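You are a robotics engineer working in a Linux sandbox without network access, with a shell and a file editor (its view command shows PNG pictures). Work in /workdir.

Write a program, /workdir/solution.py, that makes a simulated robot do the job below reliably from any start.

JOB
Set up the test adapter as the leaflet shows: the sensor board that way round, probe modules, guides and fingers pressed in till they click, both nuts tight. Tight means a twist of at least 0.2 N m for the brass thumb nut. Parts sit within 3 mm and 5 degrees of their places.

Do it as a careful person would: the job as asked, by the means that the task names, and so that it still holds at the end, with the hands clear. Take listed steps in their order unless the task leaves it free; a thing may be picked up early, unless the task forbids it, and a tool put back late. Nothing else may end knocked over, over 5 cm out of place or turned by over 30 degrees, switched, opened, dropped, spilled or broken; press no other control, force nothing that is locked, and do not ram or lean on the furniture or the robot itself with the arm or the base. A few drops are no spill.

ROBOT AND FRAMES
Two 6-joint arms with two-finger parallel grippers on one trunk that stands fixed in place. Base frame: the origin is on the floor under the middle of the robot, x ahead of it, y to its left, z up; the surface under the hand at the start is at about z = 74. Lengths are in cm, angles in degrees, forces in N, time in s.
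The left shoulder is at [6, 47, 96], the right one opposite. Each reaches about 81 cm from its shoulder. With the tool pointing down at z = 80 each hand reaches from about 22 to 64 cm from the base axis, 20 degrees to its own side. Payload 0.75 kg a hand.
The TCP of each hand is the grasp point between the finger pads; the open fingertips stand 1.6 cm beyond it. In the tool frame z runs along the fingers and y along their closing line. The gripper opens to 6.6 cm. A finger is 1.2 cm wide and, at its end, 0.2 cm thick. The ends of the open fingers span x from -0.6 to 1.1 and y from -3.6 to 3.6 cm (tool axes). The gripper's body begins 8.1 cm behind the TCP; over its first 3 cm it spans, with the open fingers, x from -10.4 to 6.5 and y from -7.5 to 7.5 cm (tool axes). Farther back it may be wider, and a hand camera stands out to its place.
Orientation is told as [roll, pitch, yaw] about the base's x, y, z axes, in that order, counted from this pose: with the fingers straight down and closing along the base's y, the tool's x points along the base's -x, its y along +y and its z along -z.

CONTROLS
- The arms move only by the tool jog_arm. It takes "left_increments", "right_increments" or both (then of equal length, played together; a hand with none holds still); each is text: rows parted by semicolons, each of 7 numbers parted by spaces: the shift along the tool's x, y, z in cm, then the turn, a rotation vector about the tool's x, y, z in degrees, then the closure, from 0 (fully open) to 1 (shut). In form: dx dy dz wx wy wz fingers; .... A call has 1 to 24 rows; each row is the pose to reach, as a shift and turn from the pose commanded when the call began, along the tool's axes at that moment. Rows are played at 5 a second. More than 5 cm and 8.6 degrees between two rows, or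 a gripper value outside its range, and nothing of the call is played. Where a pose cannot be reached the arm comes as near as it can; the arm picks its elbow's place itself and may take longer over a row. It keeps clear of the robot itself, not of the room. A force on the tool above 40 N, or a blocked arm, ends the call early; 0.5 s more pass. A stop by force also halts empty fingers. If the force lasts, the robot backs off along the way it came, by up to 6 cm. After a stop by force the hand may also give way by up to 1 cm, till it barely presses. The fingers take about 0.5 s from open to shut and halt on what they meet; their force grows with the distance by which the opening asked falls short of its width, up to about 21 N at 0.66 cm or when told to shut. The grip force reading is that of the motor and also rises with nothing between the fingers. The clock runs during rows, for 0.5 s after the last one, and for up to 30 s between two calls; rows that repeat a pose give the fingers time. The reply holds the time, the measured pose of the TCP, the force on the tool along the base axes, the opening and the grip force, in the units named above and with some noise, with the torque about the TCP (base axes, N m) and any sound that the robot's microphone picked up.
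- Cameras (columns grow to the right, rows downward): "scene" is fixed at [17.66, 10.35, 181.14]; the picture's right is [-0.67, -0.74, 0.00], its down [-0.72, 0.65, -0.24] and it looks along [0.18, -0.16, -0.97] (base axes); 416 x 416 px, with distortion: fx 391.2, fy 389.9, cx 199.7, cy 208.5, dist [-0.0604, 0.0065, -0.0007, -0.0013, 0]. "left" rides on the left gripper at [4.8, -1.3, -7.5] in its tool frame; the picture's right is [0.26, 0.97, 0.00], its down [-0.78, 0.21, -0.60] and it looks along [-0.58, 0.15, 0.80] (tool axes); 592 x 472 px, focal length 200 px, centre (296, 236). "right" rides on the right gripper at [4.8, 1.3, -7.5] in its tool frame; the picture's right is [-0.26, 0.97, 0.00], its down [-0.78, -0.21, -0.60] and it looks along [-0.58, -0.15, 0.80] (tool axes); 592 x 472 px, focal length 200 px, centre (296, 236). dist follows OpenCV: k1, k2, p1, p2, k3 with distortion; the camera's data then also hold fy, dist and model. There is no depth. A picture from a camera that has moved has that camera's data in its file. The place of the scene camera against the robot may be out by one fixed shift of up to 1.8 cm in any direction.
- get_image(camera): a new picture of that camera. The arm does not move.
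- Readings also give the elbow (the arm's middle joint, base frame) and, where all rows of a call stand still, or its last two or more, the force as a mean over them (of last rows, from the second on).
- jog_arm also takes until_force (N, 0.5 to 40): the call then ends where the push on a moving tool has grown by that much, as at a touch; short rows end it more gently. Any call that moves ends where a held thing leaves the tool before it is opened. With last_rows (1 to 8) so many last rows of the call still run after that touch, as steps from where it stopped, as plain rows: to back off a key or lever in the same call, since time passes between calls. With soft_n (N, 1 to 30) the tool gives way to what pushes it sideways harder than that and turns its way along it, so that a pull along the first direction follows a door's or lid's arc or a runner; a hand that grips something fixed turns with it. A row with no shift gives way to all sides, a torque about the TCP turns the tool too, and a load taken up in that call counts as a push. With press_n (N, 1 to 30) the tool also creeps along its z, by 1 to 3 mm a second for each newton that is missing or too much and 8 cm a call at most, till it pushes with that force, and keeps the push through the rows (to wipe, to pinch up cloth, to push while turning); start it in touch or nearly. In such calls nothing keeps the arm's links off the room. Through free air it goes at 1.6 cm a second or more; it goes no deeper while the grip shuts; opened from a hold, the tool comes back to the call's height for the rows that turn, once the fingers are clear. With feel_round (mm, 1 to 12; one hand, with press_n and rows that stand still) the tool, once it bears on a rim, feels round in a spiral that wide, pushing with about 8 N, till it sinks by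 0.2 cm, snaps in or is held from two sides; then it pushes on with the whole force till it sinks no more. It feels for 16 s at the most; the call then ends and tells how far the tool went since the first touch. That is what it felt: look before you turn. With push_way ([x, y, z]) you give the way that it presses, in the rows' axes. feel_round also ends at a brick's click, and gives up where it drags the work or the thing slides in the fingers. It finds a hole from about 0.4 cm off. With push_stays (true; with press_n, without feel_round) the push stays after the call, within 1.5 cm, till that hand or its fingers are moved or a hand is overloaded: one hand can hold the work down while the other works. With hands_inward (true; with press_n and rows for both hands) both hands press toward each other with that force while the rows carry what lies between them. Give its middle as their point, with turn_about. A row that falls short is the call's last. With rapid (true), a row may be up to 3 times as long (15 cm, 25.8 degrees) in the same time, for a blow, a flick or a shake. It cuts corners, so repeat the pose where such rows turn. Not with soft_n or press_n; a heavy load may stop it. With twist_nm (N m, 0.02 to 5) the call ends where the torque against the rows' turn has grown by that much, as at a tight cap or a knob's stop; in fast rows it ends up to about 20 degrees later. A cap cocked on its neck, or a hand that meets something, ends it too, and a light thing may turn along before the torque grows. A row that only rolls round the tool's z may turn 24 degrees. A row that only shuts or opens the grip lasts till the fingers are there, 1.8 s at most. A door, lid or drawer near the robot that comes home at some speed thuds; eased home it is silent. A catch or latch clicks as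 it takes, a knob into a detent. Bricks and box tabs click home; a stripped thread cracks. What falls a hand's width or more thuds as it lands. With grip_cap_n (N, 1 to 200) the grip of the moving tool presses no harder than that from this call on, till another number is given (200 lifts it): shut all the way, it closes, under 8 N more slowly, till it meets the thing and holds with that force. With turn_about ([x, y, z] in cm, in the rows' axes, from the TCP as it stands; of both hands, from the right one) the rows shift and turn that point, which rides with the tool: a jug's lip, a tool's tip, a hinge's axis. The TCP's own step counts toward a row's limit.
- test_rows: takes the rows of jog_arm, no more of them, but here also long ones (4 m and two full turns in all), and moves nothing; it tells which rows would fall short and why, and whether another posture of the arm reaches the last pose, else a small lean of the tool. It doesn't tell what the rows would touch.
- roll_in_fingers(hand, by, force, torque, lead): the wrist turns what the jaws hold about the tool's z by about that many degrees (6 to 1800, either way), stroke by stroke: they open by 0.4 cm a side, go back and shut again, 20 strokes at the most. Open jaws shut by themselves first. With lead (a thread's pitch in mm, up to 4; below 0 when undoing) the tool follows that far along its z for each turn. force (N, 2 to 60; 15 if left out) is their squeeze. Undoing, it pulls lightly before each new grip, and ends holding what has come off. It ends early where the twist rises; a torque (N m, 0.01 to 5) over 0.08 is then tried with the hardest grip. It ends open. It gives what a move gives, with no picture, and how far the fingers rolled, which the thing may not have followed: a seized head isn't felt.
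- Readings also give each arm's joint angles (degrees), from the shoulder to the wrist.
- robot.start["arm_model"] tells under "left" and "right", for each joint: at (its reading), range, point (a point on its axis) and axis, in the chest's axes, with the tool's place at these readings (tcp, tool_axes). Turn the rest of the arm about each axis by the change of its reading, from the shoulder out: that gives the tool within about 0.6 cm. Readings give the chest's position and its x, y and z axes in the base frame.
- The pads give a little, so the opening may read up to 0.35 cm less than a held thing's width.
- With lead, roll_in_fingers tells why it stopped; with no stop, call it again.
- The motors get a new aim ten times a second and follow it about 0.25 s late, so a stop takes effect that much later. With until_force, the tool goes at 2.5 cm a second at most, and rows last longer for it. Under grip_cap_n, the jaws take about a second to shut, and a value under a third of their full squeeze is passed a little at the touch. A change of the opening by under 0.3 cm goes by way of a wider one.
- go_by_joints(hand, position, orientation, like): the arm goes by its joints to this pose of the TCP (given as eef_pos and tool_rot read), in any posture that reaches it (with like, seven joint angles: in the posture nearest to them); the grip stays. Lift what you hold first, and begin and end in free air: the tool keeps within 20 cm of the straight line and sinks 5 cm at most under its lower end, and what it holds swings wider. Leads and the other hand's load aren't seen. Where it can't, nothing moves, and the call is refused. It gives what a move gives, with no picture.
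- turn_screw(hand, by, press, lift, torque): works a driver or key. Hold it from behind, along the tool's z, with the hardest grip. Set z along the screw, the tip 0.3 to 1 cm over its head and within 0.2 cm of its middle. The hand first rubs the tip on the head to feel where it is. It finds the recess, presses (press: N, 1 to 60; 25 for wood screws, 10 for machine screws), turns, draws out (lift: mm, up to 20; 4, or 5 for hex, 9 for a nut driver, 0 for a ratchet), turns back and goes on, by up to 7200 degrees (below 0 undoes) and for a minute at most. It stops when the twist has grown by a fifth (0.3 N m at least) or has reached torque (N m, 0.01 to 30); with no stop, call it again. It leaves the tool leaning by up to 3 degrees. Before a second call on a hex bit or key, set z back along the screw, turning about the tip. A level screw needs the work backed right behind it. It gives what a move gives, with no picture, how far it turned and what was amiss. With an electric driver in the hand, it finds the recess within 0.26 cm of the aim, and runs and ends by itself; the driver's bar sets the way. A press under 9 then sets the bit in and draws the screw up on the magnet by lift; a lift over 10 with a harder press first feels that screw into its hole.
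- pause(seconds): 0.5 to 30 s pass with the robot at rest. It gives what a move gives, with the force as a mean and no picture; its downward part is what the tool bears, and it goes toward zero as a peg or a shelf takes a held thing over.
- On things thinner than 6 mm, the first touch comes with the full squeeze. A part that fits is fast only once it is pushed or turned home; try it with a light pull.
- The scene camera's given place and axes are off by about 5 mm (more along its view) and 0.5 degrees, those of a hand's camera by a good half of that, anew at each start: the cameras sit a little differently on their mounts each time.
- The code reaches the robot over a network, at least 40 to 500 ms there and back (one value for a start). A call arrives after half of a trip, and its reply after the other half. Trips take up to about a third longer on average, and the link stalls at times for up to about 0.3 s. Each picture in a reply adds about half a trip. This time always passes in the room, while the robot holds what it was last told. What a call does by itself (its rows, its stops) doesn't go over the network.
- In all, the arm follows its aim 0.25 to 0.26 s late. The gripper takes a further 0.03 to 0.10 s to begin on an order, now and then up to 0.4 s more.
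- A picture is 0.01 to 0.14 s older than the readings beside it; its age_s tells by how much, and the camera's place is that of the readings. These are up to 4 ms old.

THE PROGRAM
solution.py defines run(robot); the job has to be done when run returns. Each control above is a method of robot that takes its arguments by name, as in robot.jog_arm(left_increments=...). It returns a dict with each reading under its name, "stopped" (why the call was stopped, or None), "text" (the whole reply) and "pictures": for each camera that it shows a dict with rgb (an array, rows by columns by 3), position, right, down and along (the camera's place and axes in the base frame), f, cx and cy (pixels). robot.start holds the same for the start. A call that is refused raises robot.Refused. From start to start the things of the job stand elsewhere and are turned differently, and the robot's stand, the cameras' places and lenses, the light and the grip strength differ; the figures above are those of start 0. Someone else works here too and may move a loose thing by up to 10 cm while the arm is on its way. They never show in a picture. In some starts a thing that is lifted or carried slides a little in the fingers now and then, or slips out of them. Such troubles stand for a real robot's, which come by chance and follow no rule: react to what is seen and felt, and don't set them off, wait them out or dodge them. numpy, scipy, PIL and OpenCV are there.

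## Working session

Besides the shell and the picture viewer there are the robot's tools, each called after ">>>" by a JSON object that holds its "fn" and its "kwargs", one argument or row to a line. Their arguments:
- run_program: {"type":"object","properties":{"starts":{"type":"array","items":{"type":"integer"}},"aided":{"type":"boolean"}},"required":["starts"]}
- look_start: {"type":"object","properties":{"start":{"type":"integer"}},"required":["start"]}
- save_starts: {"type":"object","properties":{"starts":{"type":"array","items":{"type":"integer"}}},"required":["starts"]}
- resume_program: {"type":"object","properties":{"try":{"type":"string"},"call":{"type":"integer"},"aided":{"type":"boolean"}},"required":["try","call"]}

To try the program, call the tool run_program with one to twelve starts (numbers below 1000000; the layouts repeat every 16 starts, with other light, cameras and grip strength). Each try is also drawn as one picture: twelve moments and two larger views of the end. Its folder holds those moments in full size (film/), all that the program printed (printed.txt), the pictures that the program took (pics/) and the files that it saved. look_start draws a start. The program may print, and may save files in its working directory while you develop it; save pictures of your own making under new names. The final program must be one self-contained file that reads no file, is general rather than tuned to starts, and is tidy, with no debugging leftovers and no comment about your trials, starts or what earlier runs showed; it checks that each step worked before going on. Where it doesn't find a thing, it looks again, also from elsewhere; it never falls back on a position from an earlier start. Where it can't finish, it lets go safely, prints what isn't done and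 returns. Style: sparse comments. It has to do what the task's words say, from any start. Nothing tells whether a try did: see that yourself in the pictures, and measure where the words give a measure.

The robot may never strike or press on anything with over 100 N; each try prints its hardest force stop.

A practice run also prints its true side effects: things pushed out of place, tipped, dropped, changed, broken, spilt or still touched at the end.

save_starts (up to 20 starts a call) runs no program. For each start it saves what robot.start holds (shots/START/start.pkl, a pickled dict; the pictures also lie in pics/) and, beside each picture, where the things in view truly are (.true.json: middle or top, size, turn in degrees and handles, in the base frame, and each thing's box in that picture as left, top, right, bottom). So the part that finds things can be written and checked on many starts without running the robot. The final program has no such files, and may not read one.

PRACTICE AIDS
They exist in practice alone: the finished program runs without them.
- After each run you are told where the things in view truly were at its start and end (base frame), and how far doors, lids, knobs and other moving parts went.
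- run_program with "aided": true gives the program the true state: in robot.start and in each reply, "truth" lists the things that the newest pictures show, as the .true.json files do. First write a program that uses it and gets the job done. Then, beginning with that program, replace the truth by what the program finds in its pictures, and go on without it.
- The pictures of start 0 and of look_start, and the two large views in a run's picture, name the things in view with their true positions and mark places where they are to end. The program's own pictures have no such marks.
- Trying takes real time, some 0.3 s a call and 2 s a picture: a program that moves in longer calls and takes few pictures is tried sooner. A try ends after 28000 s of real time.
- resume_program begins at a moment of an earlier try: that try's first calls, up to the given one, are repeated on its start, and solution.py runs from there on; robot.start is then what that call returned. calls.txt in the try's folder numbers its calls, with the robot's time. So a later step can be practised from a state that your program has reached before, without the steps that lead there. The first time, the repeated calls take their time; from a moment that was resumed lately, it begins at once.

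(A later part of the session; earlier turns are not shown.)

```bash
cd /workdir; for s in 1 4; do echo "#### $s"; sed -n '/=====/,$p' runs/038_start$s/out.txt | cut -c1-230 | head -60; done
```

```text
#### 1
===== red probe module [0.   4.75 0.  ] attempt 0 call 37
plan red probe module direct 4.44 ('right', 64, 47)
go left [ 24.  56. 100.] floor 81.0 least 1.00 wanted 0.90 22
go right [ 49.12 -27.51  82.74] floor 81.0 least 1.00 wanted 0.90 19
sight red probe module share 0.77 n 113 tint 0.99 [-0.53 -0.35 -0.03 -0.04  0.12  4.93] #21
go right [ 47.87 -27.3   82.71] floor 0.0 least 1.00 wanted 0.90 6
sight red probe module share 0.80 n 125 tint 1.00 [-0.04  0.03 -0.02 -0.01  0.1  -0.15] #22
   hover [0.07 0.03 1.82] slant 0.21 3.1
grip 1.59 of 1.70 [ 0.11 -0.15  0.  ] [ 0.07 -0.14 -0.02  0.06 -0.05 -0.19]
  held 0.75 0.78 n 42 [-0.15  0.04  0.05  0.94 -0.09  1.05] 1.59 #23
go right [58.47 -0.63 82.36] floor 81.0 least 2.03 wanted 1.00 18
  base [0.03 0.02 0.04 0.12 0.13 0.02]
  held 0.75 0.75 n 42 [-0.15  0.04  0.06  0.72  0.27  0.8 ] 1.59 #24
   hover [-0.13  0.07  0.43] slant 0.11 2.3
   hover [-0.06 -0.05  0.35] slant 0.11 2.1
   hover [-0.03  0.01  0.57] slant 0.11 1.1
land (0, 0) [-0.12 -0.01 -0.02] 4.9 [-0.2   0.04  0.24]
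   push 4 0 [-0.1  -0.02 -0.06] 9.2
   push 5 -3 [-0.14 -0.05 -0.07] 10.8
   push 5 3 [-0.17 -0.07 -0.05] 9.0
   push 7 0 [-0.15 -0.04 -0.07] 11.5
  base [0.02 0.03 0.04 0.04 0.15 0.01]
  held 0.76 0.78 n 34 [-0.16  0.03  0.06  0.28  0.27  0.37] 1.57 #25
   seen [-0.15 -0.04 -0.09] lean 0.1
   hover [-0.13 -0.02  0.44] slant 0.11 2.8
   hover [-0.03 -0.03  0.49] slant 0.11 3.4
land (0, 0) [ 0.08  0.01 -0.  ] 2.2 [ 0.24  0.13 -0.27]
   push 4 0 [-0.03 -0.06 -0.17] 6.1
   push 5 -3 [-0.09 -0.12 -0.18] 8.5
   push 5 3 [-0.07 -0.11 -0.18] 8.7
   push 7 0 [-0.06 -0.1  -0.21] 10.7
  base [ 0.01  0.02  0.03  0.02  0.12 -0.02]
  held 0.82 0.85 n 33 [-0.18  0.03  0.04 -1.23 -3.66 -1.1 ] 1.56 #26
   seen [ 0.05  0.11 -0.21] lean 3.8
   hover [-0.02 -0.01  0.67] slant 0.09 3.3
land (-0.12, 0) [-0.12 -0.03  0.02] 2.5 [0.16 0.1  0.25]
   push 4 0 [-0.12 -0.17 -0.19] 6.8
   push 5 -3 [-0.14 -0.26 -0.2 ] 8.9
   push 5 3 [-0.16 -0.3  -0.21] 8.2
   push 7 0 [-0.15 -0.33 -0.23] 10.5
  base [0.03 0.   0.02 0.04 0.1  0.01]
  held 0.50 0.61 n 23 [ -0.25   0.03   0.26  -0.8  -13.42  -0.67] 1.55 #27
   seen [ 0.15  0.32 -0.35] lean 9.4
   hover [0.21 0.13 0.99] slant -0.11 2.3
   hover [0.2  0.17 0.72] slant -0.11 2.1
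   hover [0.17 0.09 0.81] slant -0.11 1.6
   hover [0.26 0.2  1.07] slant -0.11 3.0
land (0.12, 0) [ 0.21  0.15 -0.13] 2.9 [ 0.05 -0.52  0.02]
   push 4 0 [ 0.1   0.11 -0.34] 5.7
  base [0.03 0.   0.04 0.04 0.13 0.06]
  held 0.45 0.52 n 16 [ -0.26   0.     0.26  -0.3  -14.19  -0.35] 1.52 #28
   seen [ 0.16  0.12 -0.36] lean 1.3
   bear 4 0 -0.01 [11.5, 9.6, 6.6]
   bear 7 0 -0.00 [12.0, 9.9, 9.8]
   bear 10 0 -0.04 [2.8, 3.6, 14.1]
   << 96 jog_arm None right hand out of reach, approached as far as the arm can: row 2 (row 2: joint 2 at its end (1 is at the shoulder); short by 0.5 cm and 1.0 degrees)
HALT the right arm was stopped while it pushed
===== red probe module [0.   4.75 0.  ] attempt 1 call 96
  held 0.41 0.49 n 18 [ -0.31  -0.     0.22  -0.27 -19.5   -0.33] 1.51 #29
go right [46.45  9.7  80.9 ] floor 81.0 least 2.43 wanted 1.00 10
#### 4
===== red probe module [0.   4.75 0.  ] attempt 0 call 70
plan red probe module direct 4.09 ('right', 64, 43)
go left [ 24.  56. 100.] floor 81.0 least 1.00 wanted 0.90 21
go right [ 41.3  -22.21  82.76] floor 81.0 least 1.00 wanted 0.90 19
sight red probe module share 0.81 n 183 tint 1.00 [-0.67  1.84 -0.01 -0.04  0.03  2.47] #36
go right [ 41.35 -20.25  82.75] floor 0.0 least 1.00 wanted 0.90 3
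sight red probe module share 0.84 n 145 tint 1.00 [-0.01  0.    0.01 -0.01 -0.1   0.03] #37
   hover [0.15 0.06 1.85] slant 0.18 3.5
   hover [ 0.12 -0.12  1.87] slant 0.18 3.4
grip 1.52 of 1.70 [ 0.12 -0.11 -0.01] [ 0.02 -0.04 -0.03  0.16  0.17  0.04]
  held 0.81 0.84 n 43 [-0.11 -0.    0.06  0.17 -0.51  0.16] 1.52 #38
go right [58.01  0.26 82.43] floor 81.0 least 2.03 wanted 1.00 20
  base [-0.    0.02  0.05  0.02  0.09  0.04]
  held 0.80 0.82 n 43 [-0.1  -0.    0.07  0.24 -0.9   0.24] 1.52 #39
   hover [-0.12 -0.05  0.43] slant 0.08 2.9
   hover [-0.14 -0.04  0.4 ] slant 0.08 2.9
   hover [-0.11 -0.01  0.33] slant 0.08 2.5
   hover [-0.03 -0.04  0.56] slant 0.08 1.5
land (0, 0) [ 0.02 -0.02  0.06] 3.3 [ 0.01 -0.06  0.08]
   push 4 0 [-0.06 -0.11 -0.17] 7.7
   push 5 -3 [-0.1  -0.2  -0.18] 7.5
   push 5 3 [-0.07 -0.2  -0.19] 8.0
   push 7 0 [-0.07 -0.23 -0.21] 9.9
  base [-0.    0.02  0.02  0.02  0.05  0.03]
  held 0.66 0.78 n 29 [-0.14  0.01  0.21 -0.66 -8.32 -0.73] 1.51 #40
   seen [ 0.08  0.2  -0.3 ] lean 6.8
   hover [0.01 0.03 0.64] slant -0.11 1.5
land (0, 0) [0.21 0.14 0.02] 1.5 [ 0.29 -0.44  0.19]
   push 4 0 [ 0.02 -0.02 -0.25] 6.1
  base [ 0.01 -0.03  0.04 -0.03  0.11  0.02]
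  held 0.61 0.60 n 22 [ -0.15   0.     0.21  -1.34 -10.95  -1.69] 1.51 #41
   seen [ 0.04  0.12 -0.26] lean 2.6
   bear 4 0 0.00 [15.4, 11.7, 6.7]
   bear 7 0 0.01 [2.8, 3.9, 9.6]
   bear 10 0 -0.05 [9.9, 8.4, 12.7]
   bear 13 0 -0.10 [9.0, 7.6, 15.9]
   bear 13 5 -0.13 [5.2, 1.0, 16.4]
   bear 13 -5 -0.32 [1.9, 2.7, 16.8]
   bear 16 0 -0.43 [9.3, 7.8, 20.4]
   bear 16 8 -0.45 [-6.2, -9.5, 19.7]
   bear 16 -8 -0.56 [15.6, 15.4, 18.4]
   << 115 jog_arm None right hand out of reach, approached as far as the arm can: row 1 (row 1: joint 2 at its end (1 is at the shoulder); short by 1.1 cm and 1.0 degrees)
HALT the right arm was stopped while it pushed
===== red probe module [0.   4.75 0.  ] attempt 1 call 115
  held 0.61 0.78 n 29 [ -0.37   0.01   0.12   0.06 -29.73   0.15] 1.56 #42
go right [46.61 10.   80.86] floor 81.0 least 0.64 wanted 0.54 10
  held 0.74 0.76 n 27 [ -0.34   0.01   0.13  -0.17 -30.12  -0.25] 1.56 #43
   hover [-3.14 -4.41  0.27] slant -0.22 0.3
   hover [-3.09 -4.32  0.47] slant -0.22 1.7
   << 127 jog_arm None right hand out of reach, approached as far as the arm can: row 2 (row 2: joint 2 at its end (1 is at the shoulder); short by 0.6 cm and 1.0 degrees)
HALT the right arm was stopped on its way
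===== red probe module [0.   4.75 0.  ] attempt 2 call 127
  held 0.70 0.71 n 24 [ -0.41   0.01   0.06  -0.92 -36.24  -1.76] 1.51 #44
go right [46.66 10.12 80.8 ] floor 81.0 least 1.48 wanted 1.00 9
  held 0.72 0.73 n 24 [ -0.37   0.01   0.11  -0.65 -37.95  -1.42] 1.51 #45
   hover [-4.81 -6.64  0.38] slant -0.22 2.1
   hover [-4.93 -6.84  0.1 ] slant -0.22 1.6
   hover [-4.97 -6.93 -0.19] slant -0.22 3.4
   hover [-4.91 -6.86  0.03] slant -0.22 2.1
put [ 4.88  6.85  0.2   0.53 -0.31  0.08] [6.4, 7.6, 2.0]
```

```bash
cd /workdir; for s in 6 9; do echo "#### $s"; sed -n '/=====/,$p' runs/038_start$s/out.txt | cut -c1-230 | head -62; done
```

```text
#### 6
===== red probe module [0.   4.75 0.  ] attempt 0 call 32
plan red probe module direct 4.51 ('right', 64, 43)
go left [ 24.  56. 100.] floor 81.0 least 1.00 wanted 0.90 22
go right [ 43.49 -23.1   82.76] floor 81.0 least 1.00 wanted 0.90 29
sight red probe module share 0.76 n 192 tint 0.91 [ 0.8   1.28  0.1  -0.04 -0.03 -0.76] #16
go right [ 43.95 -21.58  82.86] floor 0.0 least 1.00 wanted 0.90 4
sight red probe module share 0.78 n 189 tint 0.97 [ 0.    0.02  0.02  0.04  0.07 -0.1 ] #17
   hover [0.03 0.06 1.83] slant 0.11 2.8
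grip 1.54 of 1.70 [0.03 0.01 0.06] [ 0.01 -0.02 -0.    0.28  0.01 -0.02]
  held 0.82 0.83 n 44 [-0.09  0.01  0.07 -0.36 -0.7  -0.38] 1.54 #18
go right [58.12  0.35 82.46] floor 81.0 least 2.03 wanted 1.00 42
  base [ 0.02 -0.03  0.05  0.   -0.01  0.12]
  held 0.83 0.85 n 44 [-0.07 -0.    0.08  0.21 -1.41  0.21] 1.54 #19
   hover [-0.04 -0.06  0.47] slant 0.08 3.0
   hover [-0.07 -0.01  0.35] slant 0.08 2.9
land (0, 0) [-0.06 -0.02  0.03] 3.2 [-0.33  0.1   0.1 ]
   push 4 0 [-0.1  -0.07 -0.08] 8.1
   push 5 -3 [-0.16 -0.16 -0.06] 9.9
   push 5 3 [-0.08 -0.06 -0.08] 8.2
   push 7 0 [-0.06 -0.01 -0.09] 10.9
  base [ 0.04  0.    0.    0.05 -0.07  0.01]
  held 0.76 0.77 n 34 [-0.07 -0.01  0.08 -0.4  -1.72 -0.49] 1.54 #20
   seen [-0.12 -0.05 -0.06] lean 0.2
   hover [-0.07 -0.04  0.44] slant 0.08 2.5
   hover [-0.02 -0.11  0.34] slant 0.08 1.5
   hover [-0.05  0.03  0.62] slant 0.08 3.2
land (0, 0) [-0.05 -0.01 -0.02] 4.0 [-0.05  0.42  0.05]
   push 4 0 [-0.1   0.04 -0.16] 6.4
   push 5 -3 [-0.16 -0.11 -0.2 ] 8.7
   push 5 3 [-0.16 -0.16 -0.22] 7.9
  base [ 0.02  0.02  0.01  0.03 -0.06  0.02]
  held 0.70 0.82 n 33 [-0.13  0.    0.16 -1.75 -9.26 -2.01] 1.53 #21
   seen [ 0.02  0.28 -0.25] lean 6.8
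   bear 4 0 -0.03 [0.4, 1.0, 6.8]
   bear 7 0 -0.05 [12.4, 9.4, 11.4]
   bear 10 0 -0.08 [9.5, 7.9, 14.6]
   bear 13 0 -0.22 [1.0, 1.1, 14.3]
   bear 13 5 -0.26 [6.9, 1.4, 14.9]
   bear 13 -5 -0.37 [5.5, 6.3, 17.2]
   bear 16 0 -0.42 [7.1, 5.0, 21.5]
   bear 16 8 -0.42 [1.4, -3.9, 18.9]
   bear 16 -8 -0.45 [9.0, 11.4, 19.8]
   bear 20 0 -0.46 [3.0, 1.2, 23.7]
HALT the red probe module does not click
===== red probe module [0.   4.75 0.  ] attempt 1 call 80
   << 82 jog_arm stopped in row 9 (right hand): the force on the tool passed its limit at 40 N (the readings are from after the stop); the commanded pose is now the measured one stopped in row 9 (right hand): the force on the tool
HALT the right arm was stopped on its way
===== red probe module [0.   4.75 0.  ] attempt 2 call 82
  held 0.38 0.66 n 25 [ -0.26  -0.    -0.06  -0.48 -28.38  -0.65] 1.56 #22
go right [46.65 -9.89 80.7 ] floor 81.0 least 2.70 wanted 1.00 12
  held 0.80 0.79 n 31 [ -0.27  -0.01  -0.06  -0.61 -28.34  -1.17] 1.56 #23
   hover [-0.02  0.04  1.02] slant 0.06 3.4
put [-0.13 -0.08 -0.03 -0.51  0.31  0.43] [1.6, 1.3, 5.5]
go right [ 45.37 -12.9   88.02] floor 81.0 least 1.00 wanted 0.90 8
  cand red probe module 0 [46.74 -9.89 74.67] score 1.00 share 0.58 n 11
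  cand red probe module 1 [46.69 -9.27 74.75] score 1.00 share 0.68 n 16
  cand red probe module 3 [ 46.25 -10.32  76.5 ] score 1.00 share 0.85 n 31
  cand red probe module 2 [ 46.61 -10.55  75.3 ] score 0.98 share 0.44 n 11
  cand red probe module 1 [46.96 -9.79 74.75] score 0.90 share 0.43 n 12
  cand red probe module 3 [47.3  -9.96 76.5 ] score 0.87 share 0.39 n 13
  cand red probe module 2 [ 46.18 -10.71  75.3 ] score 0.86 share 0.38 n 10
#24
#### 9
===== red probe module [0.   4.75 0.  ] attempt 0 call 32
plan red probe module direct 4.27 ('right', 64, 47)
go left [ 24.  56. 100.] floor 81.0 least 1.00 wanted 0.90 22
go right [ 43.89 -20.2   82.74] floor 81.0 least 1.00 wanted 0.90 20
sight red probe module share 0.65 n 94 tint 1.00 [-0.46 -1.33 -0.    0.04  0.1   1.89] #15
go right [ 42.48 -20.92  82.75] floor 0.0 least 1.00 wanted 0.90 4
sight red probe module share 0.83 n 130 tint 1.00 [ 0.01 -0.04  0.05  0.19  0.2   0.48] #16
   hover [0.01 0.17 1.84] slant 0.21 3.0
   hover [ 0.07 -0.2   1.67] slant 0.21 3.1
   hover [0.06 0.05 1.92] slant 0.21 3.3
grip 1.57 of 1.70 [-0.03 -0.1  -0.13] [-0.   -0.14 -0.13 -0.22 -0.11 -0.29]
  held 0.85 0.85 n 49 [-0.25  0.03  0.05  0.6  -0.74  0.7 ] 1.56 #17
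go right [58.78 -0.91 82.29] floor 81.0 least 2.03 wanted 1.00 19
  base [-0.12 -0.04  0.1   0.17  0.2   0.07]
  held 0.84 0.82 n 48 [-0.24  0.02  0.06  0.36 -0.81  0.44] 1.56 #18
   hover [-0.18 -0.04  0.33] slant 0.11 1.9
   hover [-0.37 -0.05  0.13] slant 0.11 3.4
   hover [0.05 0.   0.61] slant 0.11 2.7
land (0, 0) [-0.04 -0.07 -0.03] 4.7 [-0.08 -0.21 -0.28]
   push 4 0 [-0.07 -0.05 -0.1 ] 6.5
   push 5 -3 [-0.15 -0.12 -0.1 ] 8.3
   push 5 3 [-0.16 -0.13 -0.09] 8.3
   push 7 0 [-0.16 -0.14 -0.1 ] 11.8
  base [-0.08 -0.02  0.05  0.08  0.12  0.03]
  held 0.84 0.85 n 39 [-0.27 -0.01  0.04 -0.41 -0.77 -0.44] 1.54 #19
   seen [-0.12 -0.18 -0.08] lean 0.3
   hover [-0.03  0.02  0.54] slant 0.11 2.6
land (0, 0) [-0.02  0.02  0.05] 3.6 [-0.13  0.09  0.33]
   push 4 0 [-0.07 -0.04 -0.16] 7.0
   push 5 -3 [-0.12 -0.09 -0.2 ] 9.6
   push 5 3 [-0.14 -0.11 -0.2 ] 7.4
   push 7 0 [-0.11 -0.11 -0.22] 10.5
  base [-0.04 -0.03  0.05  0.05  0.08  0.01]
  held 0.75 0.77 n 31 [-0.29 -0.    0.02 -2.11 -5.49 -2.05] 1.52 #20
   seen [-0.    0.08 -0.21] lean 4.4
   hover [-0.15 -0.07  0.31] slant 0.09 1.4
   hover [-0.12 -0.    0.66] slant 0.09 3.1
   hover [ 0.   -0.02  0.54] slant 0.09 3.0
land (-0.12, 0) [-0.03 -0.03  0.06] 4.2 [ 0.1  -0.16  0.32]
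   push 4 0 [-0.11 -0.11 -0.14] 6.8
   push 5 -3 [-0.17 -0.18 -0.24] 8.3
  base [-0.06 -0.01  0.05  0.06  0.09  0.01]
  held 0.41 0.56 n 22 [ -0.29   0.     0.27  -0.16 -15.15  -0.08] 1.52 #21
   seen [ 0.16  0.36 -0.43] lean 9.5
   << 82 jog_arm stopped in row 13 (right hand): the force on the tool passed its limit at 40 N (the readings are from after the stop); the commanded pose is now the measured one stopped in row 13 (right hand): the force on the to
HALT the right arm was stopped on its way
===== red probe module [0.   4.75 0.  ] attempt 1 call 82
  held 0.45 0.47 n 21 [ -0.3   -0.01   0.27  -0.73 -16.49  -0.95] 1.5 #22
go right [46.4  -5.37 80.9 ] floor 81.0 least 2.70 wanted 1.00 17
  held 0.46 0.48 n 21 [ -0.3   -0.01   0.27  -0.71 -17.4   -0.95] 1.5 #23
   hover [0.05 0.05 1.03] slant 0.10 3.1
put [-0.04 -0.03  0.1  -0.2   0.21  0.24] [1.1, 1.1, 2.0]
go right [45.47 -8.05 88.01] floor 81.0 least 1.00 wanted 0.90 12
  cand red probe module 0 [46.45 -5.3  74.67] score 1.00 share 0.97 n 19
  cand red probe module 1 [46.66 -5.79 74.75] score 1.00 share 0.65 n 19
  cand red probe module 3 [46.52 -5.51 76.5 ] score 1.00 share 0.87 n 32
  cand red probe module 2 [47.01 -5.91 75.3 ] score 0.96 share 0.51 n 13
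  cand red probe module 2 [47.85 -5.38 75.3 ] score 0.89 share 0.43 n 11
  cand red probe module 0 [47.57 -5.16 74.67] score 0.77 share 0.97 n 18
  cand red probe module 3 [45.4  -5.53 76.5 ] score 0.75 share 0.83 n 30
#24
go right [46.55 -7.19 84.01] floor 0.0 least 1.00 wanted 0.90 4
```

```bash
cd /workdir; for r in 034_start0 035_start0 035_start1 035_start2 035_start3 036_start1 036_start3 036_start4 036_start5; do echo "#### $r"; grep -E "=====|^plan|HALT|staged|CHECKPOINT" runs/$r/out.txt | cut -c1-100 | awk '/s5 call/{exit} {print}' | grep -v CHECKPOINT | sed 's/probe module//g' | head -22 | paste -sd'|' | cut -c1-1100; done
```

```text
#### 034_start0

#### 035_start0
===== red  [0.   4.75 0.  ] attempt 0 call 29|plan red  direct 4.63 ('right', 64, 51)|===== blue  [0.   2.85 0.  ] attempt 0 call 60|plan blue  direct 4.40 ('right', 64, 47)|===== yellow  [0.   0.95 0.  ] attempt 0 call 88|plan yellow  direct 3.45 ('right', 0, 43)|===== yellow  [ 0.   -0.95  0.  ] attempt 0 call 136|plan yellow  direct 2.51 ('right', 0, 39)|===== red  [ 0.   -2.85  0.  ] attempt 0 call 165|plan red  direct 1.92 ('right', 0, 31)|===== blue  [ 0.   -4.75  0.  ] attempt 0 call 189|plan blue  direct 1.81 ('right', 0, 27)
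#### 035_start1
===== red  [0.   4.75 0.  ] attempt 0 call 54|plan red  direct 4.40 ('right', 64, 47)|===== blue  [0.   2.85 0.  ] attempt 0 call 81|plan blue  direct 3.73 ('right', 64, 43)|===== yellow  [0.   0.95 0.  ] attempt 0 call 107|plan yellow  direct 2.67 ('right', 0, 39)|HALT the yellow  does not go into its hole|===== yellow  [0.   0.95 0.  ] attempt 1 call 164|plan yellow  direct 2.67 ('right', 0, 39)|HALT the yellow  does not go into its hole|===== yellow  [0.   0.95 0.  ] attempt 2 call 218|plan yellow  direct 2.68 ('right', 0, 39)|===== yellow  [ 0.   -0.95  0.  ] attempt 0 call 253|plan yellow  direct 2.11 ('right', 0, 35)|===== red  [ 0.   -2.85  0.  ] attempt 0 call 312|plan red  direct 1.82 ('right', 0, 27)|HALT the red  does not go into its hole|===== red  [ 0.   -2.85  0.  ] attempt 1 call 378|plan red  direct 1.41 ('right', 0, 27)|===== blue  [ 0.   -4.75  0.  ] attempt 0 call 411|plan blue  direct 1.64 ('right', 0, 23)
#### 035_start2
===== red  [0.   4.75 0.  ] attempt 0 call 28|plan red  direct 4.22 ('right', 64, 47)|===== blue  [0.   2.85 0.  ] attempt 0 call 56|plan blue  direct 3.74 ('right', 64, 43)|===== yellow  [0.   0.95 0.  ] attempt 0 call 83|plan yellow  direct 3.50 ('right', 0, 43)|===== yellow  [ 0.   -0.95  0.  ] attempt 0 call 113|plan yellow  direct 2.64 ('right', 0, 39)|===== red  [ 0.   -2.85  0.  ] attempt 0 call 147|plan red  direct 2.10 ('right', 0, 31)|===== blue  [ 0.   -4.75  0.  ] attempt 0 call 171|plan blue  direct 2.11 ('right', 0, 27)
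#### 035_start3
===== red  [0.   4.75 0.  ] attempt 0 call 29|plan red  direct 4.58 ('right', 64, 43)|===== blue  [0.   2.85 0.  ] attempt 0 call 58|plan blue  direct 4.09 ('right', 0, 51)|===== yellow  [0.   0.95 0.  ] attempt 0 call 86|plan yellow  direct 3.53 ('right', 0, 39)|===== yellow  [ 0.   -0.95  0.  ] attempt 0 call 114|plan yellow  direct 2.47 ('right', 0, 35)|===== red  [ 0.   -2.85  0.  ] attempt 0 call 159|plan red  direct 2.15 ('right', 0, 27)|HALT the red  does not go into its hole|===== red  [ 0.   -2.85  0.  ] attempt 1 call 219|plan red  direct 1.74 ('right', 0, 27)|===== blue  [ 0.   -4.75  0.  ] attempt 0 call 285|plan blue  direct 2.20 ('right', 0, 23)
#### 036_start1
===== red  [0.   4.75 0.  ] attempt 0 call 44|plan red  direct 4.44 ('right', 64, 47)|  staged 4.30 right 64 47 [0.   4.75 0.  ] 0|HALT the right arm was stopped on its way|===== red  [0.   4.75 0.  ] attempt 1 call 55|plan red  direct 4.51 ('right', 64, 39)|  staged 4.30 right 64 39 [0.   4.75 0.  ] 0|HALT the grip on the red  went wrong|===== red  [0.   4.75 0.  ] attempt 2 call 69|plan red  direct inf|HALT no grip leads the red  to its seat|===== red  [0.   4.75 0.  ] attempt 3 call 74|plan red  direct inf|HALT no grip leads the red  to its seat|===== red  [0.   4.75 0.  ] attempt 4 call 76|plan red  direct inf|HALT no grip leads the red  to its seat|===== red  [0.   4.75 0.  ] attempt 5 call 78|plan red  direct inf|HALT no grip leads the red  to its seat|===== red  [0.   4.75 0.  ] attempt 6 call 80|plan red  direct inf
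#### 036_start3
===== red  [0.   4.75 0.  ] attempt 0 call 32|plan red  direct 4.57 ('right', 64, 43)|  staged 4.30 right 64 43 [0.   4.75 0.  ] -0|===== blue  [0.   2.85 0.  ] attempt 0 call 65|plan blue  direct 4.07 ('right', 0, 51)|===== yellow  [0.   0.95 0.  ] attempt 0 call 136|plan yellow  direct 3.53 ('right', 0, 39)|===== yellow  [ 0.   -0.95  0.  ] attempt 0 call 167|plan yellow  direct 2.48 ('right', 0, 35)|===== red  [ 0.   -2.85  0.  ] attempt 0 call 200|plan red  direct 2.11 ('right', 0, 27)|===== blue  [ 0.   -4.75  0.  ] attempt 0 call 232|plan blue  direct 2.17 ('right', 0, 23)
#### 036_start4

#### 036_start5
===== red  [0.   4.75 0.  ] attempt 0 call 53|plan red  direct 4.21 ('right', 64, 47)|HALT the right arm was stopped on its way|===== red  [0.   4.75 0.  ] attempt 1 call 61|plan red  direct inf|HALT no grip leads the red  to its seat|===== red  [0.   4.75 0.  ] attempt 2 call 67|plan red  direct inf|HALT no grip leads the red  to its seat|===== red  [0.   4.75 0.  ] attempt 3 call 69|plan red  direct inf|HALT no grip leads the red  to its seat|===== red  [0.   4.75 0.  ] attempt 4 call 71|plan red  direct inf|HALT no grip leads the red  to its seat|===== red  [0.   4.75 0.  ] attempt 5 call 73|plan red  direct inf|HALT no grip leads the red  to its seat|===== red  [0.   4.75 0.  ] attempt 6 call 75|plan red  direct inf|HALT no grip leads the red  to its seat|===== red  [0.   4.75 0.  ] attempt 7 call 77
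```

```bash
cd /workdir; for r in 036_start3 036_start4; do echo "#### $r"; sed -n '/=====/,/CHECKPOINT s1 /p' runs/$r/out.txt | grep -v -E "^go|  base|cand|^#" | cut -c1-150 | head -70; done; ls runs/038_start4/s | sed -n 36,46p
```

```text
#### 036_start3
===== red probe module [0.   4.75 0.  ] attempt 0 call 32
plan red probe module direct 4.57 ('right', 64, 43)
  staged 4.30 right 64 43 [0.   4.75 0.  ] -0
sight red probe module share 0.75 n 180 tint 0.95 [ 0.84  0.53  0.19 -0.41 -0.2   1.78] #7
   hover [-0.12 -0.16  1.65] slant 0.14 2.4
   hover [-0.02 -0.01  1.75] slant 0.14 2.1
grip 1.51 of 1.70 [0.16 0.08 0.09] [ 0.11  0.09 -0.04  0.04 -0.36 -0.43]
  held 0.69 0.71 n 37 [-0.18  0.    0.11 -1.59 -1.11 -1.76] 1.51 #8
  held 0.76 0.76 n 41 [-0.17 -0.02  0.11 -1.17 -2.11 -1.38] 1.51 #9
   hover [-0.13 -0.1   0.11] slant 0.09 2.7
   hover [-0.05 -0.04  0.69] slant 0.09 3.2
land (0, 0) [-0.01 -0.02 -0.12] 3.7 [0.06 0.2  0.09]
   push 4 0 [-0.03 -0.01 -0.22] 9.0
  held 0.66 0.72 n 27 [-0.18 -0.01  0.11 -1.28 -3.27 -1.48] 1.5 #10
   seen [-0.02  0.09 -0.17] lean 1.3
   bear 4 0 -0.04 [-3.4, -2.1, 7.5]
   bear 7 0 -0.05 [5.0, 3.4, 11.0]
   bear 10 0 -0.07 [10.8, 8.0, 13.3]
   bear 13 0 -0.30 [-6.4, -3.9, 16.4]
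   << 61 jog_arm None heard: snap
   bear 13 5 -0.53 [8.6, 4.1, 14.4]
examine ['0.72', '0.72', '0.58', '0.60', '0.48', '0.40', '0.35', '0.61'] 12 tint 1.00 [ 0.    0.   -0.02  0.23 -0.73  0.84] ['snap'] #11
CHECKPOINT s0 call 65 t 136.5
cpu 8 wall 195
===== blue probe module [0.   2.85 0.  ] attempt 0 call 65
plan blue probe module direct 4.07 ('right', 0, 51)
sight blue probe module share 0.76 n 213 tint 0.54 [-0.06  0.07 -0.1   0.17  0.02  1.04] #12
   hover [0.12 0.02 1.9 ] slant 0.00 3.8
grip 0.51 of 0.60 [0.4  0.22 0.24] [ 0.46  0.09  0.17  0.51 -0.77 -0.05]
  held 0.73 0.73 n 37 [ 0.35 -0.01 -0.25  0.02 -0.29 -0.02] 0.48 #13
  held 0.75 0.81 n 38 [ 0.36 -0.02 -0.24  0.05 -1.26 -0.05] 0.48 #14
   hover [-0.01 -0.01  0.4 ] slant 0.12 3.2
land (0, 0) [-0.05 -0.   -0.04] 5.5 [-0.21  0.2   0.24]
   push 4 0 [-0.04 -0.03 -0.12] 6.9
   push 5 -3 [-0.06 -0.12 -0.15] 7.6
   push 5 3 [ 0.   -0.05 -0.15] 6.0
   push 7 0 [ 0.01 -0.1  -0.17] 8.7
  held 0.81 0.82 n 33 [ 0.33  0.02 -0.23  0.03 -3.24  0.07] 0.48 #15
   seen [ 0.14 -0.03 -0.17] lean 1.7
   hover [-0.1   0.05  0.03] slant 0.11 3.6
   hover [-0.01 -0.01  0.58] slant 0.11 -4.5
land (0, 0) [0.18 0.15 0.71] -2.6 [ 0.35 -0.48  0.08]
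   push 4 0 [-0.21 -0.1  -0.03] 3.7
   push 5 -3 [-0.23 -0.13 -0.04] 6.7
   push 5 3 [-0.19 -0.   -0.07] 7.0
   push 7 0 [-0.09 -0.03 -0.12] 8.4
  held 0.80 0.81 n 34 [ 0.32  0.02 -0.25  0.04 -3.25  0.07] 0.48 #16
   seen [-0.07 -0.04 -0.08] lean 0.6
   hover [0.09 0.04 0.62] slant 0.11 1.7
   hover [0.06 0.32 1.22] slant 0.11 2.8
   hover [0.13 0.11 0.89] slant 0.11 3.2
   hover [-0.04  0.07  0.69] slant 0.11 2.6
land (-0.12, 0) [-0.07 -0.03 -0.06] 4.5 [-0.12 -0.15  0.29]
   push 4 0 [-0.03 -0.04 -0.1 ] 6.9
   push 5 -3 [-0.1  -0.15 -0.11] 10.3
   push 5 3 [ 0.09 -0.03 -0.2 ] 7.1
   push 7 0 [ 0.1  -0.16 -0.21] 10.0
  held 0.60 0.71 n 30 [ 0.23  0.02  0.   -0.02  3.93  0.08] 0.48 #17
   seen [-0.03 -0.1  -0.27] lean 7.2
   hover [0.03 0.45 1.77] slant 0.16 6.4
   hover [ 0.2  -0.15  0.45] slant 0.16 2.3
   hover [-0.01  0.03  0.33] slant 0.16 2.4
land (0.12, 0) [ 0.07  0.03 -0.05] 1.7 [ 0.03 -0.03 -0.32]
   push 4 0 [ 0.06  0.02 -0.15] 7.7
   push 5 -3 [ 0.08 -0.07 -0.17] 8.3
   push 5 3 [ 0.12 -0.   -0.19] 9.3
   push 7 0 [ 0.16 -0.05 -0.21] 13.4
  held 0.79 0.79 n 34 [ 0.22 -0.01 -0.03 -0.01  6.81 -0.02] 0.48 #18
   seen [-0.03 -0.05 -0.17] lean 3.0
   hover [-0.06 -0.03  0.63] slant 0.17 2.3
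#### 036_start4
035_spot.jpg
036_sight.jpg
037_sight.jpg
038_held.jpg
039_held.jpg
040_held.jpg
041_held.jpg
042_held.jpg
043_held.jpg
044_held.jpg
045_held.jpg
```

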